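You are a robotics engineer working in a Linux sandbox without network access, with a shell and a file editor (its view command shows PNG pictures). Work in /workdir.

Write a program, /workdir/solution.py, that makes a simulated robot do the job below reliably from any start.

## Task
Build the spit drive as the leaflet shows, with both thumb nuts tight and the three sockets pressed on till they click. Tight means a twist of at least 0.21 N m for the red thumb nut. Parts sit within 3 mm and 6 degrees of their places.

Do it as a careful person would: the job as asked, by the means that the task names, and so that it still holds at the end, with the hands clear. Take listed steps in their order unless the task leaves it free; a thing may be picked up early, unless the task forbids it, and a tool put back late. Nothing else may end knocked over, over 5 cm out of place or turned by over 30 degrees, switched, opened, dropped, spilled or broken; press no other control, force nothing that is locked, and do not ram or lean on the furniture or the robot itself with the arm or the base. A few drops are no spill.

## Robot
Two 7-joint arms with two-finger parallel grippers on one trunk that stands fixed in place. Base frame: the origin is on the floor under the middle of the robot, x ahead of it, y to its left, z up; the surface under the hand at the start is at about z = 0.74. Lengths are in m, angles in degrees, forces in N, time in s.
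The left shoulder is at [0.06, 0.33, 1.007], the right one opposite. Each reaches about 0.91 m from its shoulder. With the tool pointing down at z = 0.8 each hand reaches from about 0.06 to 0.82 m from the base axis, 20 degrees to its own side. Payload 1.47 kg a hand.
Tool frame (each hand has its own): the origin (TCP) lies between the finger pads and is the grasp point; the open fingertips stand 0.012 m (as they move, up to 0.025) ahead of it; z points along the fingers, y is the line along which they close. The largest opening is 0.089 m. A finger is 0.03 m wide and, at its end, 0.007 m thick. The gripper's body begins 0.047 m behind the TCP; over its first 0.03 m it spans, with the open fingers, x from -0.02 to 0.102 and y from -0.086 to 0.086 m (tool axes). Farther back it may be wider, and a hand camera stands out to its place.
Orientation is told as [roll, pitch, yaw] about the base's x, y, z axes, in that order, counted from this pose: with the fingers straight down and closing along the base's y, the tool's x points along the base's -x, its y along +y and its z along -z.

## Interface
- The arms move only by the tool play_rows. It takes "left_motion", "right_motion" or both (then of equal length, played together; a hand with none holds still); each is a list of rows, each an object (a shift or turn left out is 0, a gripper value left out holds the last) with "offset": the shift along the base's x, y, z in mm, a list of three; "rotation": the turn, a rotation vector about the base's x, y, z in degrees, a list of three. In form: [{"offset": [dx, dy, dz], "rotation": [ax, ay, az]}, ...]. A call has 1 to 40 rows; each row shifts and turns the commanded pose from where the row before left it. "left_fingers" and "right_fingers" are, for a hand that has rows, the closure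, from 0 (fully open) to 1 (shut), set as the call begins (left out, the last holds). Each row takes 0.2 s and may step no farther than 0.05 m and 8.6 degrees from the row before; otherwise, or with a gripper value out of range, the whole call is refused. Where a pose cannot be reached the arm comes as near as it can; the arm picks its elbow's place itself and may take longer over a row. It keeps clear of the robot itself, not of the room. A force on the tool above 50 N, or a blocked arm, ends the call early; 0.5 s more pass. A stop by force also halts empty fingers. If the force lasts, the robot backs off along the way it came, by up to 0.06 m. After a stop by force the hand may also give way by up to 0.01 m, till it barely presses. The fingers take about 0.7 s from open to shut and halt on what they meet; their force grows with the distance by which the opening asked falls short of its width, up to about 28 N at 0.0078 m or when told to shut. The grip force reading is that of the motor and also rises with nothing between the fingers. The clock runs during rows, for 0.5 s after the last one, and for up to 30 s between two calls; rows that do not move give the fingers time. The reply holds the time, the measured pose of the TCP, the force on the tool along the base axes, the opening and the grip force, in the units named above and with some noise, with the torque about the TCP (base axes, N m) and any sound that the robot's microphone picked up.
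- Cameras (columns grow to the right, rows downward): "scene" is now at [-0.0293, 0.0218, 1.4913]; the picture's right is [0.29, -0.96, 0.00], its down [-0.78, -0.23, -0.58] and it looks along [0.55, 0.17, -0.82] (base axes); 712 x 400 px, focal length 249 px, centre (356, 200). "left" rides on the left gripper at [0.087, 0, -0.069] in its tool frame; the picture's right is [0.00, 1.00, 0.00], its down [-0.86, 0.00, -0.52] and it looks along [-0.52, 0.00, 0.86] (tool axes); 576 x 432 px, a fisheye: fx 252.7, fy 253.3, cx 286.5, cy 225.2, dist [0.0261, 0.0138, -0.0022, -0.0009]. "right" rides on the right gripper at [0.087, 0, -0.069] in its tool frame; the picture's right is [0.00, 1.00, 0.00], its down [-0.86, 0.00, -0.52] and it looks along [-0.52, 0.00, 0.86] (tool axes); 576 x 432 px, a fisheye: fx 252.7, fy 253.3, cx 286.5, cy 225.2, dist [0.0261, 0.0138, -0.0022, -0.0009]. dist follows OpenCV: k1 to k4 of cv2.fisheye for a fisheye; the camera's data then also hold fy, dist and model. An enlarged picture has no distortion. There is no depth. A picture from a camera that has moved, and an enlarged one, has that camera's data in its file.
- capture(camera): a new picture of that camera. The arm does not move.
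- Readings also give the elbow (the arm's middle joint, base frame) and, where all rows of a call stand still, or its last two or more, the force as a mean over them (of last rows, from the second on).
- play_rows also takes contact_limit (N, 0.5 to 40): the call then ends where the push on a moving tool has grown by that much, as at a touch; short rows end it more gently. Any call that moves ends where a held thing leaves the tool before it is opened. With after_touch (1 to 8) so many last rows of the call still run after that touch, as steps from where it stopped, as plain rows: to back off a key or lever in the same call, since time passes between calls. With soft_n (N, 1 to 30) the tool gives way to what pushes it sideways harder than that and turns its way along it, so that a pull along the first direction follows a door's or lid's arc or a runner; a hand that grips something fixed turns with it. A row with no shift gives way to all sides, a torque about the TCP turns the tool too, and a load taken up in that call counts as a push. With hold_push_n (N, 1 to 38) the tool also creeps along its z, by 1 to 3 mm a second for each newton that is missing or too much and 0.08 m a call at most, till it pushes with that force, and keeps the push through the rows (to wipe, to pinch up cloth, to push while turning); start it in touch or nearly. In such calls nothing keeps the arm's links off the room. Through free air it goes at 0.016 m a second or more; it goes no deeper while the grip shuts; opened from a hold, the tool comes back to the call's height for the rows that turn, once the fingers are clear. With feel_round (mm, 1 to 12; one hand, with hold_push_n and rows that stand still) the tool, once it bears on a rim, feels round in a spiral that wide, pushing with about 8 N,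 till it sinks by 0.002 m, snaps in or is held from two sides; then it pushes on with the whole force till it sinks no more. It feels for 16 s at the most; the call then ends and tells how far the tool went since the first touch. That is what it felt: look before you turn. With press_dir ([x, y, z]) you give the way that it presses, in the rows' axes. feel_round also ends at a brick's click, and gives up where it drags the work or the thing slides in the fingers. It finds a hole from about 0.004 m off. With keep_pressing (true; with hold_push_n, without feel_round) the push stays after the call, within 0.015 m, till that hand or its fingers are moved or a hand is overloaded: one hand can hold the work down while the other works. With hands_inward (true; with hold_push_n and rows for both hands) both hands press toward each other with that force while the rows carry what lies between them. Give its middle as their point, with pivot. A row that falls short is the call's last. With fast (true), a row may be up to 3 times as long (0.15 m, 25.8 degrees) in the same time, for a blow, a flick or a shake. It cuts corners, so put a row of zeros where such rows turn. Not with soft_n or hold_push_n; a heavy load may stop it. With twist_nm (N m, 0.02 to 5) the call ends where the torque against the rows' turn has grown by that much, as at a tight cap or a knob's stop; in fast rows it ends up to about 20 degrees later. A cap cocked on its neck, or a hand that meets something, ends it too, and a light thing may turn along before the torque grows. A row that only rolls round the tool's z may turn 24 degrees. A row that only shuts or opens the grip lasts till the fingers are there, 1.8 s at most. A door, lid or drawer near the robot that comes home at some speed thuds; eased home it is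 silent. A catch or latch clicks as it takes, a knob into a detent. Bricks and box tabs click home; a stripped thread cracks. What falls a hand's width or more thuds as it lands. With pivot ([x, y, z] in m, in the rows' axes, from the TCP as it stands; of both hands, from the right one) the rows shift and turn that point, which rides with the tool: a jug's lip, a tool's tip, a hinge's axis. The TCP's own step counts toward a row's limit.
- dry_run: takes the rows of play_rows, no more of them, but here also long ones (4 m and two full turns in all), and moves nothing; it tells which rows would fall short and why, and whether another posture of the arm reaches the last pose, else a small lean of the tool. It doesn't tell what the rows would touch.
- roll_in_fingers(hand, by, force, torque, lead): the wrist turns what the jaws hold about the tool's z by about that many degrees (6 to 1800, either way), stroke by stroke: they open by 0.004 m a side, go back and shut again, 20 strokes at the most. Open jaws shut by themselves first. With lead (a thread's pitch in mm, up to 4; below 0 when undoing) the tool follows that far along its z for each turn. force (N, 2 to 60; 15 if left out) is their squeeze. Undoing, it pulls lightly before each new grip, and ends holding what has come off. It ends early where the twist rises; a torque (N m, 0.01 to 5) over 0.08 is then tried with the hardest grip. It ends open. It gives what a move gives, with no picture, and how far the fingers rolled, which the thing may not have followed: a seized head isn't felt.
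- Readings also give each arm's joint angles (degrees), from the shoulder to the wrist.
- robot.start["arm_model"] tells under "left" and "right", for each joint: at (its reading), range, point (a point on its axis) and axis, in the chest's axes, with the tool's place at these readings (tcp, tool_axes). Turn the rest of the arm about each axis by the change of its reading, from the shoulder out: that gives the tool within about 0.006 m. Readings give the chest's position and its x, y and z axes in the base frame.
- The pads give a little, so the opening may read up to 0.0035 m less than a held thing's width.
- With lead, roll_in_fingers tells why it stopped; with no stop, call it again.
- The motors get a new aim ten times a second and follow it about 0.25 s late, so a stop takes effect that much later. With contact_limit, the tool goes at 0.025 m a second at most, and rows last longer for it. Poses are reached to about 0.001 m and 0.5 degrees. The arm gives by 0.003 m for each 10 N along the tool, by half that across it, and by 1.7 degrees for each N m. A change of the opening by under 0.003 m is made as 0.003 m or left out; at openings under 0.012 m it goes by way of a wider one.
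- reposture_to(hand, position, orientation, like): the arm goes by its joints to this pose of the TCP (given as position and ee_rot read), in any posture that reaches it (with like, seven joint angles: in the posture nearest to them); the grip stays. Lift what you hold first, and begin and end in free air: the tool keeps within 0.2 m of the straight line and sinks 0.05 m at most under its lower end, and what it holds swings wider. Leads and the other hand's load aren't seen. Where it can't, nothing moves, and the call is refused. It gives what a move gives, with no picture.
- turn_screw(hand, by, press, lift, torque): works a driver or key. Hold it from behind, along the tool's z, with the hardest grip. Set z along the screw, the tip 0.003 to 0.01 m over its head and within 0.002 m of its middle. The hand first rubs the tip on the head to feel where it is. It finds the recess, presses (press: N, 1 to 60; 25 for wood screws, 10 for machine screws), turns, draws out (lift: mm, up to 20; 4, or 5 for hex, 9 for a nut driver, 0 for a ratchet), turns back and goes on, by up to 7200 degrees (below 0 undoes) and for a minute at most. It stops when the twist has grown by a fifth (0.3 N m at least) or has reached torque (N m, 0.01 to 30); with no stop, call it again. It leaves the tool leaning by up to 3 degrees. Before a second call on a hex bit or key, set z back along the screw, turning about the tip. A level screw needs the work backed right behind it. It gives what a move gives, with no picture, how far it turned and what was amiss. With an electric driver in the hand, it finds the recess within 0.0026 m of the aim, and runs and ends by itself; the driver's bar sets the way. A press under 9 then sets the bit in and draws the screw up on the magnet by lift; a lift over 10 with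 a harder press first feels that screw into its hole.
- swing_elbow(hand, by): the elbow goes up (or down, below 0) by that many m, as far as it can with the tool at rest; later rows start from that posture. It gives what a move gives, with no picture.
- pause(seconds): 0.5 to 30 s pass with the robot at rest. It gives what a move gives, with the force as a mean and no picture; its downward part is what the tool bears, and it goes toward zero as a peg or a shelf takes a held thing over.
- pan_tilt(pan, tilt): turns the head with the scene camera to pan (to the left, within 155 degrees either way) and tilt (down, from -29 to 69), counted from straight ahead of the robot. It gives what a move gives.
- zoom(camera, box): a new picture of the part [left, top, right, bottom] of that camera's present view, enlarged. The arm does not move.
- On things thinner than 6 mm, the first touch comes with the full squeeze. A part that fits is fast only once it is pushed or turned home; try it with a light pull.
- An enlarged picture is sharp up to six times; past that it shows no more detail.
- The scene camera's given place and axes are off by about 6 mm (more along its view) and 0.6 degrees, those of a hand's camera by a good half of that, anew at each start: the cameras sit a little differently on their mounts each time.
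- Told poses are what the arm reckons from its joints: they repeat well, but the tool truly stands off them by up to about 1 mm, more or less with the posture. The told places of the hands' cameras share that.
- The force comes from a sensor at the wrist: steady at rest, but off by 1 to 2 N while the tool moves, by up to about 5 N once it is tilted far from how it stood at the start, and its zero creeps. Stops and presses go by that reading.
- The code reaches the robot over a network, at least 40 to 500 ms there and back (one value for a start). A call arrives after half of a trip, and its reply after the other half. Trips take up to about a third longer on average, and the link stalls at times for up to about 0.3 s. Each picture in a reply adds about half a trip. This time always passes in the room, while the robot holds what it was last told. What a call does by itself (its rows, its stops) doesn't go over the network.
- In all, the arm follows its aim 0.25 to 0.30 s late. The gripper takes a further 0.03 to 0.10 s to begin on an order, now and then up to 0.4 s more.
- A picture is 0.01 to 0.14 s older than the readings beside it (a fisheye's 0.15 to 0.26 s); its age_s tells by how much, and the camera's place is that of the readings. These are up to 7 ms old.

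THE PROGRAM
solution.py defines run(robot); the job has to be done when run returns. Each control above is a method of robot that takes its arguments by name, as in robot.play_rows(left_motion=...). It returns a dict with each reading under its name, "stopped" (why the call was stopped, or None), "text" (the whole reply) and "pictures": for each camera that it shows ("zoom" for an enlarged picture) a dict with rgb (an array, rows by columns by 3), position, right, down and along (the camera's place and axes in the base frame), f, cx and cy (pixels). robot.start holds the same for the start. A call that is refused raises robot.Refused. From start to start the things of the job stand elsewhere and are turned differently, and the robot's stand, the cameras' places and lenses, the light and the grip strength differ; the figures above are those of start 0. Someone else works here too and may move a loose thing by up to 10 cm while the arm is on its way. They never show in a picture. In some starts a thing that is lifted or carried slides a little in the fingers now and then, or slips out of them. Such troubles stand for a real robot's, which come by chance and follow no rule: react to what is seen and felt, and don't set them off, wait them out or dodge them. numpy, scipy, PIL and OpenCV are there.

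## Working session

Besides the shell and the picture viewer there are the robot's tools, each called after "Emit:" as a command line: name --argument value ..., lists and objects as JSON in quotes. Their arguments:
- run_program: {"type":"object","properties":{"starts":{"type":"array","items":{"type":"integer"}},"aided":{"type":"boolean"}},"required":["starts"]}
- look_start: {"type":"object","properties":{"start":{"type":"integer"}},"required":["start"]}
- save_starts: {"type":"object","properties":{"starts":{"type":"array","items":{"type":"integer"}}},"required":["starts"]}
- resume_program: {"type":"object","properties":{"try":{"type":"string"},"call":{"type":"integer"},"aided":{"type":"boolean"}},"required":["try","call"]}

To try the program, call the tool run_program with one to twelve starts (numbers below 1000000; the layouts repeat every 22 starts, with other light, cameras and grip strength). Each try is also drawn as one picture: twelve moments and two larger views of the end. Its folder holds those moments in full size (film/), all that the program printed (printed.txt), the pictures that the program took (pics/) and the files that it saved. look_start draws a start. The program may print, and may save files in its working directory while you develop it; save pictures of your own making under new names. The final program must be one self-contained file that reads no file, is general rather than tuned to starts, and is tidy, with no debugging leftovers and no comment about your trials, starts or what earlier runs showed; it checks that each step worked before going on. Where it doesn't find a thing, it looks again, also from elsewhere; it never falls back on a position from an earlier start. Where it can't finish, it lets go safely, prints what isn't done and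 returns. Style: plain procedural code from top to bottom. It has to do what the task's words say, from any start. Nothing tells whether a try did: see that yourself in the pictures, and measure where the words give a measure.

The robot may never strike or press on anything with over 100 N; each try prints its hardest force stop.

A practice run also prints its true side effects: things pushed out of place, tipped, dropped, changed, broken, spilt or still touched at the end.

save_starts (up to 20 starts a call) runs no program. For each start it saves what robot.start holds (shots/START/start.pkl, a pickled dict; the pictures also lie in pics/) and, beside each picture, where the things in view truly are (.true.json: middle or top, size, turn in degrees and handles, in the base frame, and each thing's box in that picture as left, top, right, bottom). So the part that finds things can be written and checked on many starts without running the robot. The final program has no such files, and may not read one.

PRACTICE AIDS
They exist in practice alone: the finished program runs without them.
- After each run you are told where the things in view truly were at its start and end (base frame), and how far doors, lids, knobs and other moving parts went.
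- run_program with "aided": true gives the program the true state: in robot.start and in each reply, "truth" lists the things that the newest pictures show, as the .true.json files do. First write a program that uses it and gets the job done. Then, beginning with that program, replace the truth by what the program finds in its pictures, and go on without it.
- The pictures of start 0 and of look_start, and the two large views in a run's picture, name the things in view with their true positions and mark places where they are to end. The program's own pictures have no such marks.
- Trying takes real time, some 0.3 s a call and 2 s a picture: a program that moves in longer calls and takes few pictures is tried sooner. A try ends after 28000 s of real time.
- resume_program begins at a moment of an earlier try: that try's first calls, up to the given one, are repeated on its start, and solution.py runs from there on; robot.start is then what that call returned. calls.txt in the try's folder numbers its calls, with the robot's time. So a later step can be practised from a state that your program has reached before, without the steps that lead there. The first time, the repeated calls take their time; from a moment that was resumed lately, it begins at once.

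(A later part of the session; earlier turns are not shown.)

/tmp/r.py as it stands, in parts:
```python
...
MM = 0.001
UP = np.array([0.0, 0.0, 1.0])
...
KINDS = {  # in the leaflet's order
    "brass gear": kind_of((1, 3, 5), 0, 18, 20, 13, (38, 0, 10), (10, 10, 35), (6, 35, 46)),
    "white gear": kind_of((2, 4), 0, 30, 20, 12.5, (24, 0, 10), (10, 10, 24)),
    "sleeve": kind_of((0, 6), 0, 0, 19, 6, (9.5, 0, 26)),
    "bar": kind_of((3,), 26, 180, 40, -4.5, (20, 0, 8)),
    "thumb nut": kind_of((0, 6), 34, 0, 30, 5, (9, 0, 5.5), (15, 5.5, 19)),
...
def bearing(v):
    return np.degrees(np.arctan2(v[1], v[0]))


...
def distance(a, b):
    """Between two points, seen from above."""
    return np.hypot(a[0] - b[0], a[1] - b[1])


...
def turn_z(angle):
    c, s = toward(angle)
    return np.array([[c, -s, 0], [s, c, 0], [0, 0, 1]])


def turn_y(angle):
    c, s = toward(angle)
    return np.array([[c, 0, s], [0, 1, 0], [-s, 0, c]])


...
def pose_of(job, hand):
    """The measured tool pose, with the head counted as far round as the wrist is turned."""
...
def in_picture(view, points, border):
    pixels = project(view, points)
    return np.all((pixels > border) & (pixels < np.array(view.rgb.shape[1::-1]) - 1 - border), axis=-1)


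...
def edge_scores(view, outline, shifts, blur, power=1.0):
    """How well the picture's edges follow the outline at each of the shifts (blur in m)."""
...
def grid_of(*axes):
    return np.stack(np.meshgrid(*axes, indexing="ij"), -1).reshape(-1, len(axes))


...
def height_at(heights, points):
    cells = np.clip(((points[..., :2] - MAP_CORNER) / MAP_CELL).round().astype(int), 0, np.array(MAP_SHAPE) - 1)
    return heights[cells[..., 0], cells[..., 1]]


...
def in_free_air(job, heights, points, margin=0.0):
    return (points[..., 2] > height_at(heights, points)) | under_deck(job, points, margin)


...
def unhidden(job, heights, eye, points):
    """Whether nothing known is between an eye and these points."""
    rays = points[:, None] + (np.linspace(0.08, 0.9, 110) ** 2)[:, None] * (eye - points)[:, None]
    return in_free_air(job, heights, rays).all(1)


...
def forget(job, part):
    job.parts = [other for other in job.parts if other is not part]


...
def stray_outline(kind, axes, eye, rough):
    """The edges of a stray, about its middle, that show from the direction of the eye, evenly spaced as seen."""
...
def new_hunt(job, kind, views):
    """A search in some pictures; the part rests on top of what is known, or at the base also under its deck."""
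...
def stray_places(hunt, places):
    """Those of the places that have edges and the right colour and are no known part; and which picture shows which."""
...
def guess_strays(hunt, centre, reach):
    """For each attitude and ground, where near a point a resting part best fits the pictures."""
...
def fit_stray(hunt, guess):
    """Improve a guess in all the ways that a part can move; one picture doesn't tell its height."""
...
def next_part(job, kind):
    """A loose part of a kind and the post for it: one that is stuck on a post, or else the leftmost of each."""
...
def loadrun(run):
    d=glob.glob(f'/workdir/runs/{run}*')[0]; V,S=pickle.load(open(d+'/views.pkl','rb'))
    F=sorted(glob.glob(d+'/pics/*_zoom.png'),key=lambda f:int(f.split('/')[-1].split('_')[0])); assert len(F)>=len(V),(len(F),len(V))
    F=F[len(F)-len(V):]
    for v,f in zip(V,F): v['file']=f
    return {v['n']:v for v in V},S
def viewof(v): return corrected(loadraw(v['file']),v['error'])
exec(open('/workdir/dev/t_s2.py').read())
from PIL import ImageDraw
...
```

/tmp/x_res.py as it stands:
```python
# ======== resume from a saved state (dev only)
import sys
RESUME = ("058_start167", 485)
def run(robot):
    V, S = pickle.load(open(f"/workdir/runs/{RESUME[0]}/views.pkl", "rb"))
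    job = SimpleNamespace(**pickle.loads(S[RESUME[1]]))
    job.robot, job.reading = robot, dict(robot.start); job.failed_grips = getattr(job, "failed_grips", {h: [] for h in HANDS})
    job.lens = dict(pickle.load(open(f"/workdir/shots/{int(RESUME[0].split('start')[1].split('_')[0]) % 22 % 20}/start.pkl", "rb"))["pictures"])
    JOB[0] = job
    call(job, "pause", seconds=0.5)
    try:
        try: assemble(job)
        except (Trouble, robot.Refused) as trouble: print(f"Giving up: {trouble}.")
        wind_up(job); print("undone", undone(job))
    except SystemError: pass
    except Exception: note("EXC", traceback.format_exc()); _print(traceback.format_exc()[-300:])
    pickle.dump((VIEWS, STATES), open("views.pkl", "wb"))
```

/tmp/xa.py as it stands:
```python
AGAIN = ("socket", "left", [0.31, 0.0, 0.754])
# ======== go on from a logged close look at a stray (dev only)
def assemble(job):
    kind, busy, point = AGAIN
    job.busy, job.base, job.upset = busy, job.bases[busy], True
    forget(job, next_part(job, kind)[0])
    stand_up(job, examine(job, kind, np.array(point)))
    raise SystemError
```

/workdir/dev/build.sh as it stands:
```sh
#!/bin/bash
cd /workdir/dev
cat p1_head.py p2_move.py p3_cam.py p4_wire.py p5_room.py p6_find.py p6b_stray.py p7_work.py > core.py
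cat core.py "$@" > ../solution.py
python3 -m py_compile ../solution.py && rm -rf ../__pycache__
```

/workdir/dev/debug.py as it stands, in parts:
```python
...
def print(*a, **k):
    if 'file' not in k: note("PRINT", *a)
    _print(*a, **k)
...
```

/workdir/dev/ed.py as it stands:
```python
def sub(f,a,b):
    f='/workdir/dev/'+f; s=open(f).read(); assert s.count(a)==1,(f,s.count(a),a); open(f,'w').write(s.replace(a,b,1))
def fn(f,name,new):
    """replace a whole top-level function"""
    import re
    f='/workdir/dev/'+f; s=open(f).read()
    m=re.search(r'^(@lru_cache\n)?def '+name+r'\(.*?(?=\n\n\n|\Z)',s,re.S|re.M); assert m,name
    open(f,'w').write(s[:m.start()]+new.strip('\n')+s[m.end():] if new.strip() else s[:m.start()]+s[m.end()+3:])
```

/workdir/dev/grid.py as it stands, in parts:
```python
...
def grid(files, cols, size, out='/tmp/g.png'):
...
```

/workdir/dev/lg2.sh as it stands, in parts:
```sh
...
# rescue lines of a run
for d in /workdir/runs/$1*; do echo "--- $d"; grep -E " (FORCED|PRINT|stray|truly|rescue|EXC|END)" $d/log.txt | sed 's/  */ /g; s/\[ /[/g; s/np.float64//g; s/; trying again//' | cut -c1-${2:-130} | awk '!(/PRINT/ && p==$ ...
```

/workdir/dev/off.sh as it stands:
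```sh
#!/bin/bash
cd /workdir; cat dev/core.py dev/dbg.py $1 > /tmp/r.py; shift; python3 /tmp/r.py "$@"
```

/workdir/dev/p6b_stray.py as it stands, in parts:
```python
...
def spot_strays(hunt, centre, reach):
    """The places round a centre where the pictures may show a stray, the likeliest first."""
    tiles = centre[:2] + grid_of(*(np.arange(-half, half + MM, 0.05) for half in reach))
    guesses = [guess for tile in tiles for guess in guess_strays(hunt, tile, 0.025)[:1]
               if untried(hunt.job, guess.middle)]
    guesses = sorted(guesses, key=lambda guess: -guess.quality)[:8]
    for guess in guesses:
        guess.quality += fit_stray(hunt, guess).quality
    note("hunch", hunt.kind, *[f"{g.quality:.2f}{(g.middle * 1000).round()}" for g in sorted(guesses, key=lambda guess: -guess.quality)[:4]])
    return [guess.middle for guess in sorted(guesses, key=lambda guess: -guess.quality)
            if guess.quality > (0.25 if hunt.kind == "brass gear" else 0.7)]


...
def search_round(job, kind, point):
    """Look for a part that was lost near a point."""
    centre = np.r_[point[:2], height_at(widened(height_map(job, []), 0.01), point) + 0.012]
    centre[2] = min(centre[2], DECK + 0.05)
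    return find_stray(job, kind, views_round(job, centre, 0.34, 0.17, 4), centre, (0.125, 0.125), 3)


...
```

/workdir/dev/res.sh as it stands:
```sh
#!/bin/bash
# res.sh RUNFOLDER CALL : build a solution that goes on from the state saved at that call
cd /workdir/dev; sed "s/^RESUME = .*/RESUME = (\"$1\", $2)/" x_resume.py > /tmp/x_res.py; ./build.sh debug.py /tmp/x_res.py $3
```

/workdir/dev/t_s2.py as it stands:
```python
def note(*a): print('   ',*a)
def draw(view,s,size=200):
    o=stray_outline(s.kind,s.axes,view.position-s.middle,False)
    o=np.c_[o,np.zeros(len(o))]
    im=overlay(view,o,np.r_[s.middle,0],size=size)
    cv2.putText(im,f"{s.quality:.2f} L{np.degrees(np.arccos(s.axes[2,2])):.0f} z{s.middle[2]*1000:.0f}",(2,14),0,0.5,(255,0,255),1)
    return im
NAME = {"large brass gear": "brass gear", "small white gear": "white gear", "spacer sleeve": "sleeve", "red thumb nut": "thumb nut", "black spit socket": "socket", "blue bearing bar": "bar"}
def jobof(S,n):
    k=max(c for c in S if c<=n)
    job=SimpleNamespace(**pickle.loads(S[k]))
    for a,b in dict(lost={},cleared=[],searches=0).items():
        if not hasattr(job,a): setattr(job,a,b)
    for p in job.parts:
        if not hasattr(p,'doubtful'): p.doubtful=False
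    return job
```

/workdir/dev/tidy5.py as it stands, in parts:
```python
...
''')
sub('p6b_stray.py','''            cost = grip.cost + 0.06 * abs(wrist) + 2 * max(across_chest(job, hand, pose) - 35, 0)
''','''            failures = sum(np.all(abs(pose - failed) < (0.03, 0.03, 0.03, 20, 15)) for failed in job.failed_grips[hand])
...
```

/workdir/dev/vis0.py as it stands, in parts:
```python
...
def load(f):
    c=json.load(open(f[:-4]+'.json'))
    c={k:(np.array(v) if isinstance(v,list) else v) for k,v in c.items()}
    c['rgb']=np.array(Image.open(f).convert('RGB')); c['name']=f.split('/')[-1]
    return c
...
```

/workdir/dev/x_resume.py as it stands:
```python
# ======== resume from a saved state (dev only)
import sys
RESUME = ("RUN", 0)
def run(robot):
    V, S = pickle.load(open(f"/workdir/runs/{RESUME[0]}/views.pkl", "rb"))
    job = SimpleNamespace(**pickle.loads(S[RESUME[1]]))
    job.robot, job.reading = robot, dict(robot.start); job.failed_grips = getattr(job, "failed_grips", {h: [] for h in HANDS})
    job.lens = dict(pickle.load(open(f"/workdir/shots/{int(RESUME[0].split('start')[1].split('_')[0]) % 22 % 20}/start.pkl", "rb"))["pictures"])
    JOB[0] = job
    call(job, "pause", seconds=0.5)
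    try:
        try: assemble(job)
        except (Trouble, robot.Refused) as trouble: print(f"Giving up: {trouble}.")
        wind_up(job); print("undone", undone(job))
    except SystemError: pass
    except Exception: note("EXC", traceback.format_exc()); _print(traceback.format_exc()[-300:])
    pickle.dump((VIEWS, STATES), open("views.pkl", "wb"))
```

View /tmp/g.png

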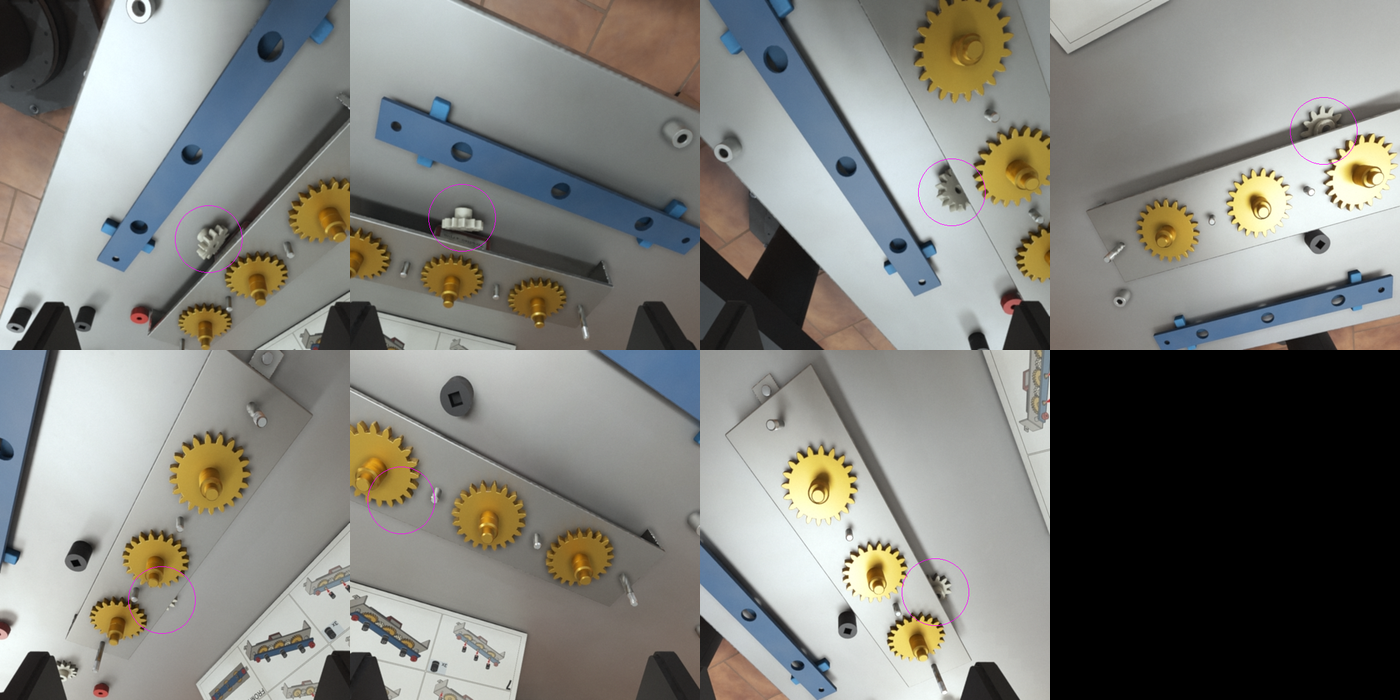

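```bash
cd /workdir/dev; python3 - <<'E'
from ed import sub
sub("p6b_stray.py", '''    return [guess.middle for guess in sorted(guesses, key=lambda guess: -guess.quality)
            if guess.quality > (0.25 if hunt.kind == "brass gear" else 0.7)]
''', '''    least = 0.25 if hunt.kind == "brass gear" else 0.5 if len(hunt.views) > 1 else 0.7
    return [guess.middle for guess in sorted(guesses, key=lambda guess: -guess.quality) if guess.quality > least]
''')
sub("p6b_stray.py", "centre, (0.125, 0.125), 3)", "centre, (0.125, 0.125), 5)")
E
cat > x_lost.py <<'E'
# ======== go on from a logged drop (dev only)
_assemble = assemble
def assemble(job):
    kind, busy = LOST
    job.busy, job.base, job.upset = busy, job.bases[busy], True
    forget(job, next_part(job, kind)[0]); job.lost[kind] = pose_of(job, busy)[:3]
    _assemble(job)
_work_on = work_on
def work_on(job, kind, failures):
    if kind != LOST[0] or job.searches or COUNT[0] > 260: raise SystemError
    _work_on(job, kind, failures)
E
for s in 176 171; do grep -E "== move_part white|plan white|^#(11[01]|12[01]) " ../runs/061_start$s/log.txt | sed 's/  */ /g' | cut -c1-120 | head -6; done
(echo 'LOST = ("white gear", "right")'; cat x_lost.py) > /tmp/xa.py
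```

```text
#110 223s seat brass gear [-1. -0.2 -1.4] -0.97 0.88 [-0.844 -0.281 -1.062] 0.88
#110 223s == move_part white gear 0
#111 228s . play l 16 {} [ 250.3 560.2 1049.3 19.7 -0.2] F [0.4, 0.0, -0.3] w 0.03 J [-20 -39 -22 134 -14 83 -16] 
#114 235s plan white gear 4 right [ 0.761 -0.157 0.781 17.475 18. ] [ 0.575 0.217 0.831 51.849 18. ] 23.00 
#120 255s . play r 5 {'right_fingers': 0.73} [449.4 199.2 815.4 50.2 18.1] F [-0.5, -0.2, 0.0] w 0.02 J [ 18 45 43 97 -5
#121 257s . paus r 0 {'seconds': 1.0} [449.3 199.1 815.4 50.2 18.2] F [-0.4, -0.2, -0.2] w 0.02 J [ 18 45 43 97 -51 38 3
#99 172s == move_part white gear 0
#103 184s plan white gear 4 right [ 0.786 -0.105 0.782 13.355 24. ] [ 0.675 0.166 0.832 52.598 24. ] 32.43 
#110 196s . play r 5 {'right_fingers': 0.73} [682. 148.7 889.3 50.4 23.8] F [-0.4, 0.3, -0.2] w 0.02 J [ 18 61 39 54 -34
#111 198s . paus r 0 {'seconds': 1.0} [682. 148.9 888.9 50.4 23.8] F [0.0, -0.3, -0.3] w 0.02 J [ 18 61 39 54 -34 51 -1]
#111 198s PRINT the white gear slipped out of the fingers; trying again
#121 218s fixture leaflet [878.375 56.625 737. 93.473] [875.375 57. 739.25 93.473] 0.98
```

```bash
cd /workdir/dev; ./res.sh 061_start176 110 /tmp/xa.py
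```

```text
(no output)
```

Emit:
resume_program --try "061_start176" --call 121 --aided true

```text
start 176: the program ran to its end; ended at 1311 s after 242 calls; force stops 0; side effects: none; picture: runs/062_start176/film.png
truly, at the start (base frame, m): large brass gear middle [0.676, 0.308, 0.763], turned 22.0 degrees; large brass gear middle [0.586, 0.49, 0.763], turned -28.0 degrees; large brass gear middle [0.463, 0.516, 0.763], turned 135.0 degrees; small white gear middle [0.761, -0.156, 0.752], turned 71.0 degrees; spacer sleeve middle [0.453, 0.608, 0.753], turned 97.0 degrees; small white gear middle [0.493, -0.242, 0.752], turned -52.0 degrees; spacer sleeve middle [0.339, 0.32, 0.753], turned -162.0 degrees; blue bearing bar middle [0.434, 0.24, 0.758], turned -93.0 degrees; red thumb nut middle [0.395, -0.215, 0.749], turned 168.0 degrees; red thumb nut middle [0.51, -0.046, 0.749], turned -60.0 degrees; black spit socket middle [0.348, -0.157, 0.756], turned -149.0 degrees; black spit socket middle [0.437, -0.097, 0.756], turned 139.0 degrees; black spit socket middle [0.711, -0.289, 0.756], turned 67.0 degrees; bar rest middle [0.434, 0.24, 0.747], turned -93.0 degrees
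truly, at the end (base frame, m): large brass gear middle [0.575, 0.047, 0.813], turned 17.0 degrees; large brass gear middle [0.575, 0.16, 0.813], turned -55.0 degrees; large brass gear middle [0.575, 0.273, 0.813], turned 108.0 degrees; small white gear middle [0.514, 0.151, 0.755], turned 124.0 degrees; spacer sleeve middle [0.453, 0.608, 0.753], turned 97.0 degrees; small white gear middle [0.562, -0.248, 0.752], turned -52.0 degrees; spacer sleeve middle [0.339, 0.32, 0.753], turned -162.0 degrees; blue bearing bar middle [0.434, 0.24, 0.758], turned -93.0 degrees; red thumb nut middle [0.395, -0.215, 0.749], turned 168.0 degrees; red thumb nut middle [0.51, -0.046, 0.749], turned -60.0 degrees; black spit socket middle [0.348, -0.157, 0.756], turned -149.0 degrees; black spit socket middle [0.437, -0.097, 0.756], turned 139.0 degrees; black spit socket middle [0.711, -0.289, 0.756], turned 67.0 degrees
the fingers did not get the white gear; trying again
```

```bash
cd /workdir/dev; ./res.sh 061_start171 99 /tmp/xa.py
```

```text
(no output)
```

Emit:
resume_program --try "061_start171" --call 111 --aided true

```text
start 171: the program ran to its end; ended at 1309 s after 285 calls; force stops 0; side effects: none; picture: runs/063_start171/film.png
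truly, at the start (base frame, m): large brass gear middle [0.722, 0.433, 0.763], turned -119.0 degrees; large brass gear middle [0.591, 0.555, 0.763], turned 32.0 degrees; large brass gear middle [0.776, 0.041, 0.763], turned -96.0 degrees; small white gear middle [0.652, -0.236, 0.752], turned -158.0 degrees; spacer sleeve middle [0.589, 0.347, 0.753], turned 67.0 degrees; small white gear middle [0.784, -0.104, 0.752], turned -143.0 degrees; spacer sleeve middle [0.728, 0.519, 0.753], turned -145.0 degrees; blue bearing bar middle [0.491, 0.132, 0.758], turned -89.0 degrees; red thumb nut middle [0.531, -0.17, 0.749], turned 28.0 degrees; red thumb nut middle [0.734, -0.258, 0.749], turned 82.0 degrees; black spit socket middle [0.597, 0.04, 0.756], turned 87.0 degrees; black spit socket middle [0.454, -0.121, 0.756], turned 103.0 degrees; black spit socket middle [0.632, -0.346, 0.756], turned -50.0 degrees; bar rest middle [0.491, 0.132, 0.747], turned -89.0 degrees
truly, at the end (base frame, m): large brass gear middle [0.675, 0.11, 0.813], turned -145.0 degrees; large brass gear middle [0.675, 0.223, 0.813], turned 18.0 degrees; large brass gear middle [0.675, -0.003, 0.813], turned -92.0 degrees; small white gear middle [0.675, 0.166, 0.802], turned -133.0 degrees; spacer sleeve middle [0.589, 0.347, 0.753], turned 67.0 degrees; small white gear middle [0.725, 0.018, 0.752], turned 114.0 degrees; spacer sleeve middle [0.728, 0.519, 0.753], turned -145.0 degrees; blue bearing bar middle [0.491, 0.132, 0.758], turned -89.0 degrees; red thumb nut middle [0.531, -0.17, 0.749], turned 28.0 degrees; red thumb nut middle [0.734, -0.258, 0.749], turned 82.0 degrees; black spit socket middle [0.597, 0.04, 0.756], turned 87.0 degrees; black spit socket middle [0.454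, -0.121, 0.756], turned 103.0 degrees; black spit socket middle [0.632, -0.346, 0.756], turned -50.0 degrees; bar rest middle [0.491, 0.132, 0.747], turned -89.0 degrees; leaflet middle [0.974, 0.061, 0.873], turned -87.0 degrees
```

```bash
cd /workdir; cp dev/final_v2.py solution.py; for d in $(ls -d runs/* | tail -2); do echo "--- $d"; grep -E " (PRINT|stray|rescue|EXC|hunch|seat)" $d/log.txt | sed 's/  */ /g; s/\[ /[/g' | cut -c1-150 | head -20; done
```

```text
--- runs/062_start176
#25 314s hunch white gear 0.58[454. 134. 783.] 0.57[412. 344. 780.] 0.55[529. 124. 761.] 0.49[519. 62. 810.]
#31 345s stray white gear 3 [454.9 120.7 783.51] [-0.964 0.148 -0.22 ] 0.24
#37 368s stray white gear 3 [414.9 327.7 773.5] [0.998 0.012 -0.069] 0.23
#44 394s stray white gear 3 [524.4 132.2 763.006] [-0.671 -0.004 -0.742] 0.28
#46 405s hunch white gear 0.84[760. 6. 800.] 0.78[627. 21. 787.] 0.76[467. 246. 776.] 0.73[472. 348. 776.]
#53 439s stray white gear 3 [748.347 8.055 782.868] [0.948 0.061 0.312] 0.29
#55 448s hunch white gear 0.86[637. 246. 764.] 0.83[637. 228. 764.] 0.79[622. 303. 814.] 0.69[462. 793. 761.]
#61 475s stray white gear 3 [637.847 233.055 751. ] [-0.99 0.132 0.048] 0.16
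#63 485s hunch white gear 0.76[322. 476. 764.] 0.76[237. 398. 761.] 0.74[322. 503. 764.] 0.71[272. 468. 761.]
#69 513s stray white gear 3 [300.847 504.555 764. ] [-0.977 0.094 0.191] 0.16
#71 520s hunch white gear 0.77[322. 196. 764.] 0.72[325. 71. 764.] 0.72[227. 31. 764.] 0.72[760. 58. 791.]
#77 556s stray white gear 3 [311.347 170.555 761. ] [0.961 0.218 0.169] 0.16
#79 565s hunch white gear 0.79[707. -259. 764.] 0.78[635. 223. 764.] 0.77[767. 103. 800.] 0.76[630. 286. 808.]
#87 608s stray white gear 3 [693.847 -283.445 788.952] [0.778 0.505 -0.373] 0.15
#89 617s hunch white gear 0.81[745. 22. 770.] 0.79[630. 44. 808.] 0.79[640. -23. 764.] 0.76[745. 82. 764.]
#98 658s stray white gear 3 [749.075 13.447 760.381] [0.964 0.023 0.265] 0.25
#102 673s hunch white gear 0.82[750. -93. 792.] 0.78[747. -93. 792.] 0.77[325. -343. 764.] 0.76[512. -461. 764.]
#109 708s stray white gear 3 [740.575 -59.553 765. ] [0.992 0.046 0.117] 0.29
#113 722s hunch white gear 0.79[337. 326. 789.] 0.78[325. -69. 764.] 0.76[762. 106. 794.] 0.75[322. 1. 764.]
#121 765s stray white gear 3 [312.347 312.555 770.5 ] [0.998 -0.041 -0.047] 0.23
--- runs/063_start171
#6 210s seat white gear [1.4 -0.8 -3.6] -0.56 0.09 [5.531 5.25 -3.875] 0.15
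#27 254s hunch white gear 0.65[537. 289. 771.] 0.61[724. 11. 795.] 0.57[724. 99. 811.] 0.56[724. 69. 795.]
#33 284s stray white gear 3 [520.8 279.8 781.853] [0.997 0.005 0.073] 0.27
#42 313s stray white gear 3 [724.3 14.3 757.506] [-0.637 0.307 -0.707] 0.23
#51 342s stray white gear 3 [735.8 92.3 761. ] [-0.991 0.119 0.054] 0.29
#58 367s stray white gear 3 [724.8 41.3 794.573] [0.971 0.068 0.229] 0.22
#66 393s stray white gear 3 [522.8 115.3 785.353] [-0.942 0.325 -0.077] 0.22
#70 409s hunch white gear 0.73[740. 49. 764.] 0.71[730. -36. 779.] 0.71[743. -16. 764.] 0.70[695. 117. 851.]
#77 441s stray white gear 3 [727.749 19.187 756. ] [-0.115 0.2 -0.973] 0.28
#81 455s hunch white gear 0.80[743. 169. 764.] 0.75[743. 184. 764.] 0.71[743. 264. 764.] 0.69[613. 347. 764.]
#87 481s stray white gear 3 [737.249 160.187 761. ] [-0.997 -0.081 -0.02 ] 0.23
#89 490s hunch white gear 0.81[515. 182. 780.] 0.73[343. 432. 761.] 0.71[343. 434. 761.] 0.70[695. 344. 761.]
#95 516s stray white gear 3 [526.249 168.687 771.587] [0.969 0.023 0.246] 0.13
#97 525s hunch white gear 0.78[425. -3. 764.] 0.77[513. 217. 779.] 0.72[425. -33. 764.] 0.70[588. 64. 780.]
#105 567s stray white gear 3 [416.749 -20.313 763. ] [-0.999 0.029 0.02 ] 0.19
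#109 584s hunch white gear 0.80[525. 14. 776.] 0.72[890. -53. 806.] 0.71[890. -73. 806.] 0.70[640. -313. 775.]
#117 624s stray white gear 3 [516.749 13.687 779.51 ] [-0.957 0.034 -0.287] 0.23
#121 641s hunch white gear 0.79[741. -18. 764.] 0.76[741. -16. 764.] 0.70[731. -68. 811.] 0.69[881. -21. 788.]
#127 667s stray white gear 3 [725.57 -1.157 818.01 ] [-0.933 -0.31 -0.185] 0.17
#131 681s hunch white gear 0.71[901. -161. 797.] 0.68[409. -181. 764.] 0.66[899. -158. 784.] 0.65[426. -276. 764.]
```

```bash
cd /workdir; cat > dev/t_w.py <<'E'
exec(open('/workdir/dev/t_s2.py').read())
def note(*a): pass
ims=[]
for run,src,k,n,mid,axis in (("062_start176","061_start176",110,44,(0.519,0.151,0.760),(-0.707,0,-0.707)),("063_start171","061_start171",99,42,(0.725,0.018,0.745),(0,0,1)),("063_start171","061_start171",99,77,(0.725,0.018,0.745),(0,0,1))):
    V,_=loadrun(run); _,S=loadrun(src); job=jobof(S,k); forget(job,next_part(job,"white gear")[0]); job.base=job.bases["left"]
    ns=[x for x in V if x<=n][-3:]; hunt=new_hunt(job,"white gear",[viewof(V[x]) for x in ns])
    axes=turn_z(bearing(axis))@turn_y(np.degrees(np.arccos(axis[2])))
    s=fit_stray(hunt,SimpleNamespace(middle=np.array(mid),axes=axes,ground=hunt.grounds[1][0]))
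    print(run,n,'true fit',s.middle*1000,s.axes[:,2],round(s.quality,2))
    for v in hunt.views:
        eye=v.position-s.middle; o=stray_outline(s.kind,s.axes,eye,False); P=o[:,:3]+s.middle
        seen=in_picture(v,P,2)&unhidden(job,hunt.heights,v.position,P+2*MM*UP)
        print('    edge-on',round(abs(eye@s.axes[:,2])/np.linalg.norm(eye),2),'seen',seen.mean().round(2),'score',edge_scores(v,o[seen],s.middle[None],0.25*MM,1.0).round(2) if seen.any() else None)
        ims.append(draw(v,s,220))
    G=guess_strays(hunt,np.array(mid),0.03)
    for g in G[:4]: print('    guess',(g.middle*1000).round(),g.axes[:,2].round(2),round(g.quality,2),'->',round(fit_stray(hunt,g).quality,2))
    near=[(i,g) for i,g in enumerate(G) if g.axes[:,2]@axis>0.9]
    for i,g in near[:3]: print('    right attitude rank',i,(g.middle*1000).round(),round(g.quality,2))
    spots=np.array(mid)[:2]+grid_of(*[np.arange(-0.005,0.0051,0.0025)]*2)
    for ground,where in hunt.grounds:
        pl=np.c_[spots,height_at(ground,spots)+0.012]; a=pl[height_at(where,spots)&in_free_air(job,hunt.heights,pl)]
        print('    places',len(pl),len(a),len(stray_places(hunt,a)[0]) if len(a) else 0)
grid(ims,6,220)
E
dev/off.sh dev/t_w.py
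```

```text
062_start176 44 true fit [517.5 152.5 764.5] [-0.62 -0.17 -0.77] 0.3
    edge-on 0.3 seen 1.0 score [0.37]
    edge-on 0.36 seen 1.0 score [0.33]
    edge-on 0.16 seen 1.0 score [0.6]
    guess [529. 156. 761.] [-0.64 -0.31 -0.71] 0.3 -> 0.25
    guess [516. 144. 810.] [-0.92  0.   -0.38] 0.24 -> 0.24
    guess [507. 153. 797.] [ 0.44 -0.55  0.71] 0.23 -> 0.09
    guess [539. 141. 764.] [-1.  0.  0.] 0.23 -> 0.11
    right attitude rank 0 [529. 156. 761.] 0.3
    right attitude rank 1 [516. 144. 810.] 0.24
    right attitude rank 6 [516. 166. 761.] 0.22
    places 25 25 25
    places 25 25 25
063_start171 42 true fit [728.5  18.  743.5] [-0.36  0.07  0.93] 0.25
    edge-on 0.9 seen 0.61 score [0.58]
    edge-on 0.92 seen 0.3 score [0.29]
    edge-on 0.96 seen 0.04 score [-0.06]
    guess [725.  18. 761.] [-0.64  0.31 -0.71] 0.3 -> 0.2
    guess [730.  23. 761.] [ 0.44  0.55 -0.71] 0.28 -> 0.15
    guess [727.  20. 807.] [-0.92  0.   -0.38] 0.28 -> 0.2
    guess [725.  13. 791.] [0.92 0.   0.38] 0.28 -> 0.13
    right attitude rank 36 [732.  38. 745.] 0.21
    right attitude rank 62 [722.  15. 805.] 0.18
    right attitude rank 63 [732.  28. 790.] 0.18
    places 25 25 25
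    places 25 25 20
063_start171 77 true fit [727.   18.5 744. ] [-0.   -0.05  1.  ] 0.38
    edge-on 0.98 seen 0.73 score [0.72]
    edge-on 0.78 seen 0.42 score [0.07]
    edge-on 0.9 seen 0.02 score [-0.29]
    guess [727.  18. 745.] [0. 0. 1.] 0.36 -> 0.37
    guess [727.  18. 759.] [ 0.  0. -1.] 0.33 -> 0.22
    guess [725.  18. 761.] [-0.71  0.   -0.71] 0.31 -> 0.25
    guess [727.  13. 761.] [-0.16 -0.69 -0.71] 0.31 -> 0.22
    right attitude rank 0 [727.  18. 745.] 0.36
    right attitude rank 55 [722.   8. 813.] 0.17
    right attitude rank 57 [730.  20. 792.] 0.17
    places 25 25 25
    places 25 25 25
```

View /tmp/g.png

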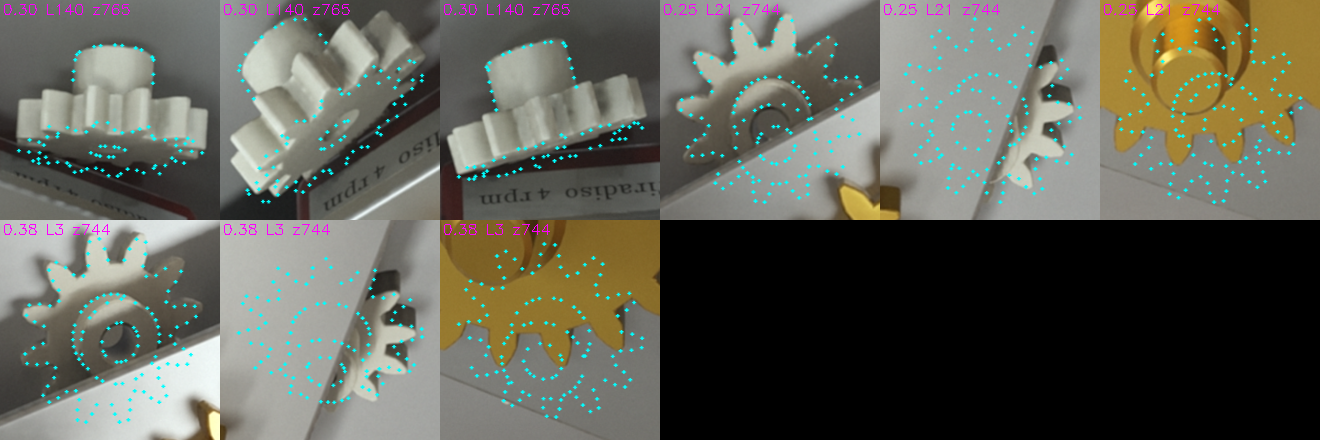

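```bash
cd /workdir; nproc; cat > dev/t_gear.py <<'E'
exec(open('/workdir/dev/t_s2.py').read())
def note(*a): pass
import re, os, multiprocessing as mp
cv2.setNumThreads(1)
if os.path.exists('/tmp/variant.py'): exec(open('/tmp/variant.py').read())
SRC={"062_start176":"061_start176","063_start171":"061_start171"}
cases=[]
for d in sorted(glob.glob('/workdir/runs/0[3-6]*')):
    run=d.split('/')[-1]
    if not os.path.exists(d+'/views.pkl') or not os.path.exists(d+'/log.txt') or run<'039' or run[:3] in ('050','051','052','056','057','059','060'): continue
    L=[re.match(r'#(\d+) \S+ stray (\w+ gear) (\d) \[(.*?)\]',l) for l in open(d+'/log.txt')]
    L=[m for m in L if m and int(m[3])>1]
    if not L: continue
    try: V,S=loadrun(run)
    except Exception: continue
    neg=0
    for m in L:
        n,kind,k=int(m[1]),m[2],int(m[3]); pt=np.array(m[4].split(),float)*MM
        ns=[x for x in V if x<=n][-k:]
        T=[t for x in ns for t in V[x]['truth'] or [] if NAME.get(t['name'])==kind and distance(t['centre'],pt)<0.035 and abs(t['centre'][2]-(0.802 if kind[0]=='w' else 0.813))>0.002]
        if not T:
            neg+=1
            if neg>5: continue
        cases.append((run,n,kind,ns,pt,T[-1:] ))
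def one(c):
    run,n,kind,ns,pt,T=c
    V,S=loadrun(run)
    if run in SRC: S=loadrun(SRC[run])[1]; job=jobof(S,115 if '176' in run else 105); forget(job,next_part(job,kind)[0])
    else:
        later=[c for c in S if c>=n]; job=jobof(S,min(later) if later else ns[0])
    job.held=None
    job.parts=[p for p in job.parts if p.kind!=kind or distance(p.foot,pt)>0.05 and (p.post is not None or any(distance(p.foot,t['centre'])<0.01 for t in V[ns[-1]]['truth'] or []))]
    hunt=new_hunt(job,kind,[viewof(V[x]) for x in ns])
    st=sorted([fit_stray(hunt,g) for g in guess_strays(hunt,pt,0.03)[:10]],key=lambda s:-s.quality)
    if not st: return (run,n,kind,bool(T),0,0,T[0]['tilt'] if T else 0,99)
    s=st[0]; tilt=round(np.degrees(np.arccos(np.clip(s.axes[2,2],-1,1))))
    err=np.linalg.norm(s.middle+(KINDS[kind].height/2-KINDS[kind].waist)*s.axes[:,2]-T[0]['centre'])/MM if T else 0
    return (run,n,kind,bool(T),s.quality,tilt,T[0]['tilt'] if T else 0,err)
t0=time.time()
with mp.Pool(os.cpu_count()) as p: R=p.map(one,cases,1)
pickle.dump(R,open(sys.argv[1],'wb')); print(len(R),'cases',round(time.time()-t0),'s')
E
rm -f /tmp/variant.py; OMP_NUM_THREADS=1 timeout 570 dev/off.sh dev/t_gear.py /tmp/g_old.pkl; cat > dev/t_cmp.py <<'E'
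import pickle,sys
A=[pickle.load(open(f,'rb')) for f in sys.argv[1:]]
for rs in zip(*A):
    r=rs[0]
    if r[3]: print(r[0][:3],r[0][9:],r[1],r[2][0],'true',r[6],'|',' | '.join(f"q{x[4]:.2f} t{x[5]:3d} e{x[7]:4.1f}" for x in rs))
for a in A:
    for k in 'wb': print(k,'negatives',sorted([round(float(x[4]),2) for x in a if not x[3] and x[2][0]==k])[::-1][:8])
E
python3 dev/t_cmp.py /tmp/g_old.pkl
```

```text
2
69 cases 115 s
045 28 103 b true 0 | q0.70 t  0 e 0.7
049 118 102 b true 0 | q0.72 t  0 e 0.8
049 118 218 w true 0 | q0.70 t  0 e 1.2
049 120 88 b true 0 | q0.71 t  0 e 0.5
049 125 129 b true 0 | q0.70 t  1 e 1.3
049 127 84 b true 0 | q0.72 t  0 e 1.9
058 160 108 b true 0 | q0.73 t  0 e 1.5
058 160 186 w true 0 | q0.71 t  2 e 0.9
058 161 149 w true 0 | q0.79 t  1 e 1.5
058 162 150 w true 46 | q0.71 t 45 e 1.5
058 162 169 w true 0 | q0.70 t  0 e 0.9
058 163 149 w true 0 | q0.81 t  1 e 1.0
058 164 150 w true 0 | q0.78 t  0 e 0.8
058 165 162 w true 135 | q0.76 t136 e 1.5
058 165 205 w true 135 | q0.79 t136 e 0.6
058 165 226 w true 0 | q0.73 t  1 e 0.6
058 166 149 w true 0 | q0.76 t  0 e 0.9
058 167 151 w true 0 | q0.74 t  1 e 1.8
061 168 166 w true 0 | q0.79 t  2 e 0.6
061 169 147 w true 26 | q0.76 t 25 e 1.4
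061 169 167 w true 0 | q0.77 t  0 e 0.9
061 170 148 w true 0 | q0.68 t  2 e 1.3
061 171 197 w true 0 | q0.20 t163 e 7.4
061 171 369 w true 0 | q0.36 t140 e 3.4
061 171 753 w true 0 | q0.39 t149 e 3.8
061 172 165 w true 40 | q0.64 t 40 e 2.2
061 172 205 w true 37 | q0.67 t 36 e 1.5
061 172 227 w true 0 | q0.56 t  1 e 0.7
061 173 88 b true 0 | q0.73 t  1 e 1.3
061 173 187 w true 135 | q0.63 t134 e 1.4
061 173 205 w true 0 | q0.72 t  0 e 0.7
061 173 263 w true 0 | q0.66 t  1 e 0.9
061 174 122 b true 0 | q0.69 t  0 e 1.0
061 174 175 w true 0 | q0.67 t  1 e 0.7
061 174 224 w true 0 | q0.70 t  1 e 1.6
061 175 164 w true 135 | q0.58 t136 e 2.0
061 175 222 w true 90 | q0.59 t 89 e 1.1
061 175 243 w true 0 | q0.80 t  1 e 0.9
061 176 610 w true 0 | q0.74 t  2 e 0.1
061 176 714 w true 135 | q0.23 t 95 e30.2
061 176 1070 w true 135 | q0.23 t113 e45.6
061 177 149 w true 0 | q0.73 t  2 e 1.6
062 176 44 w true 135 | q0.38 t132 e 4.2
063 171 42 w true 0 | q0.25 t153 e 8.4
063 171 58 w true 0 | q0.39 t140 e 4.4
063 171 77 w true 0 | q0.29 t  7 e 3.3
063 171 127 w true 0 | q0.23 t100 e67.8
063 171 197 w true 0 | q0.67 t  1 e 1.4
w negatives [0.77, 0.29, 0.26, 0.25, 0.25, 0.24, 0.23, 0.22]
b negatives []
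```

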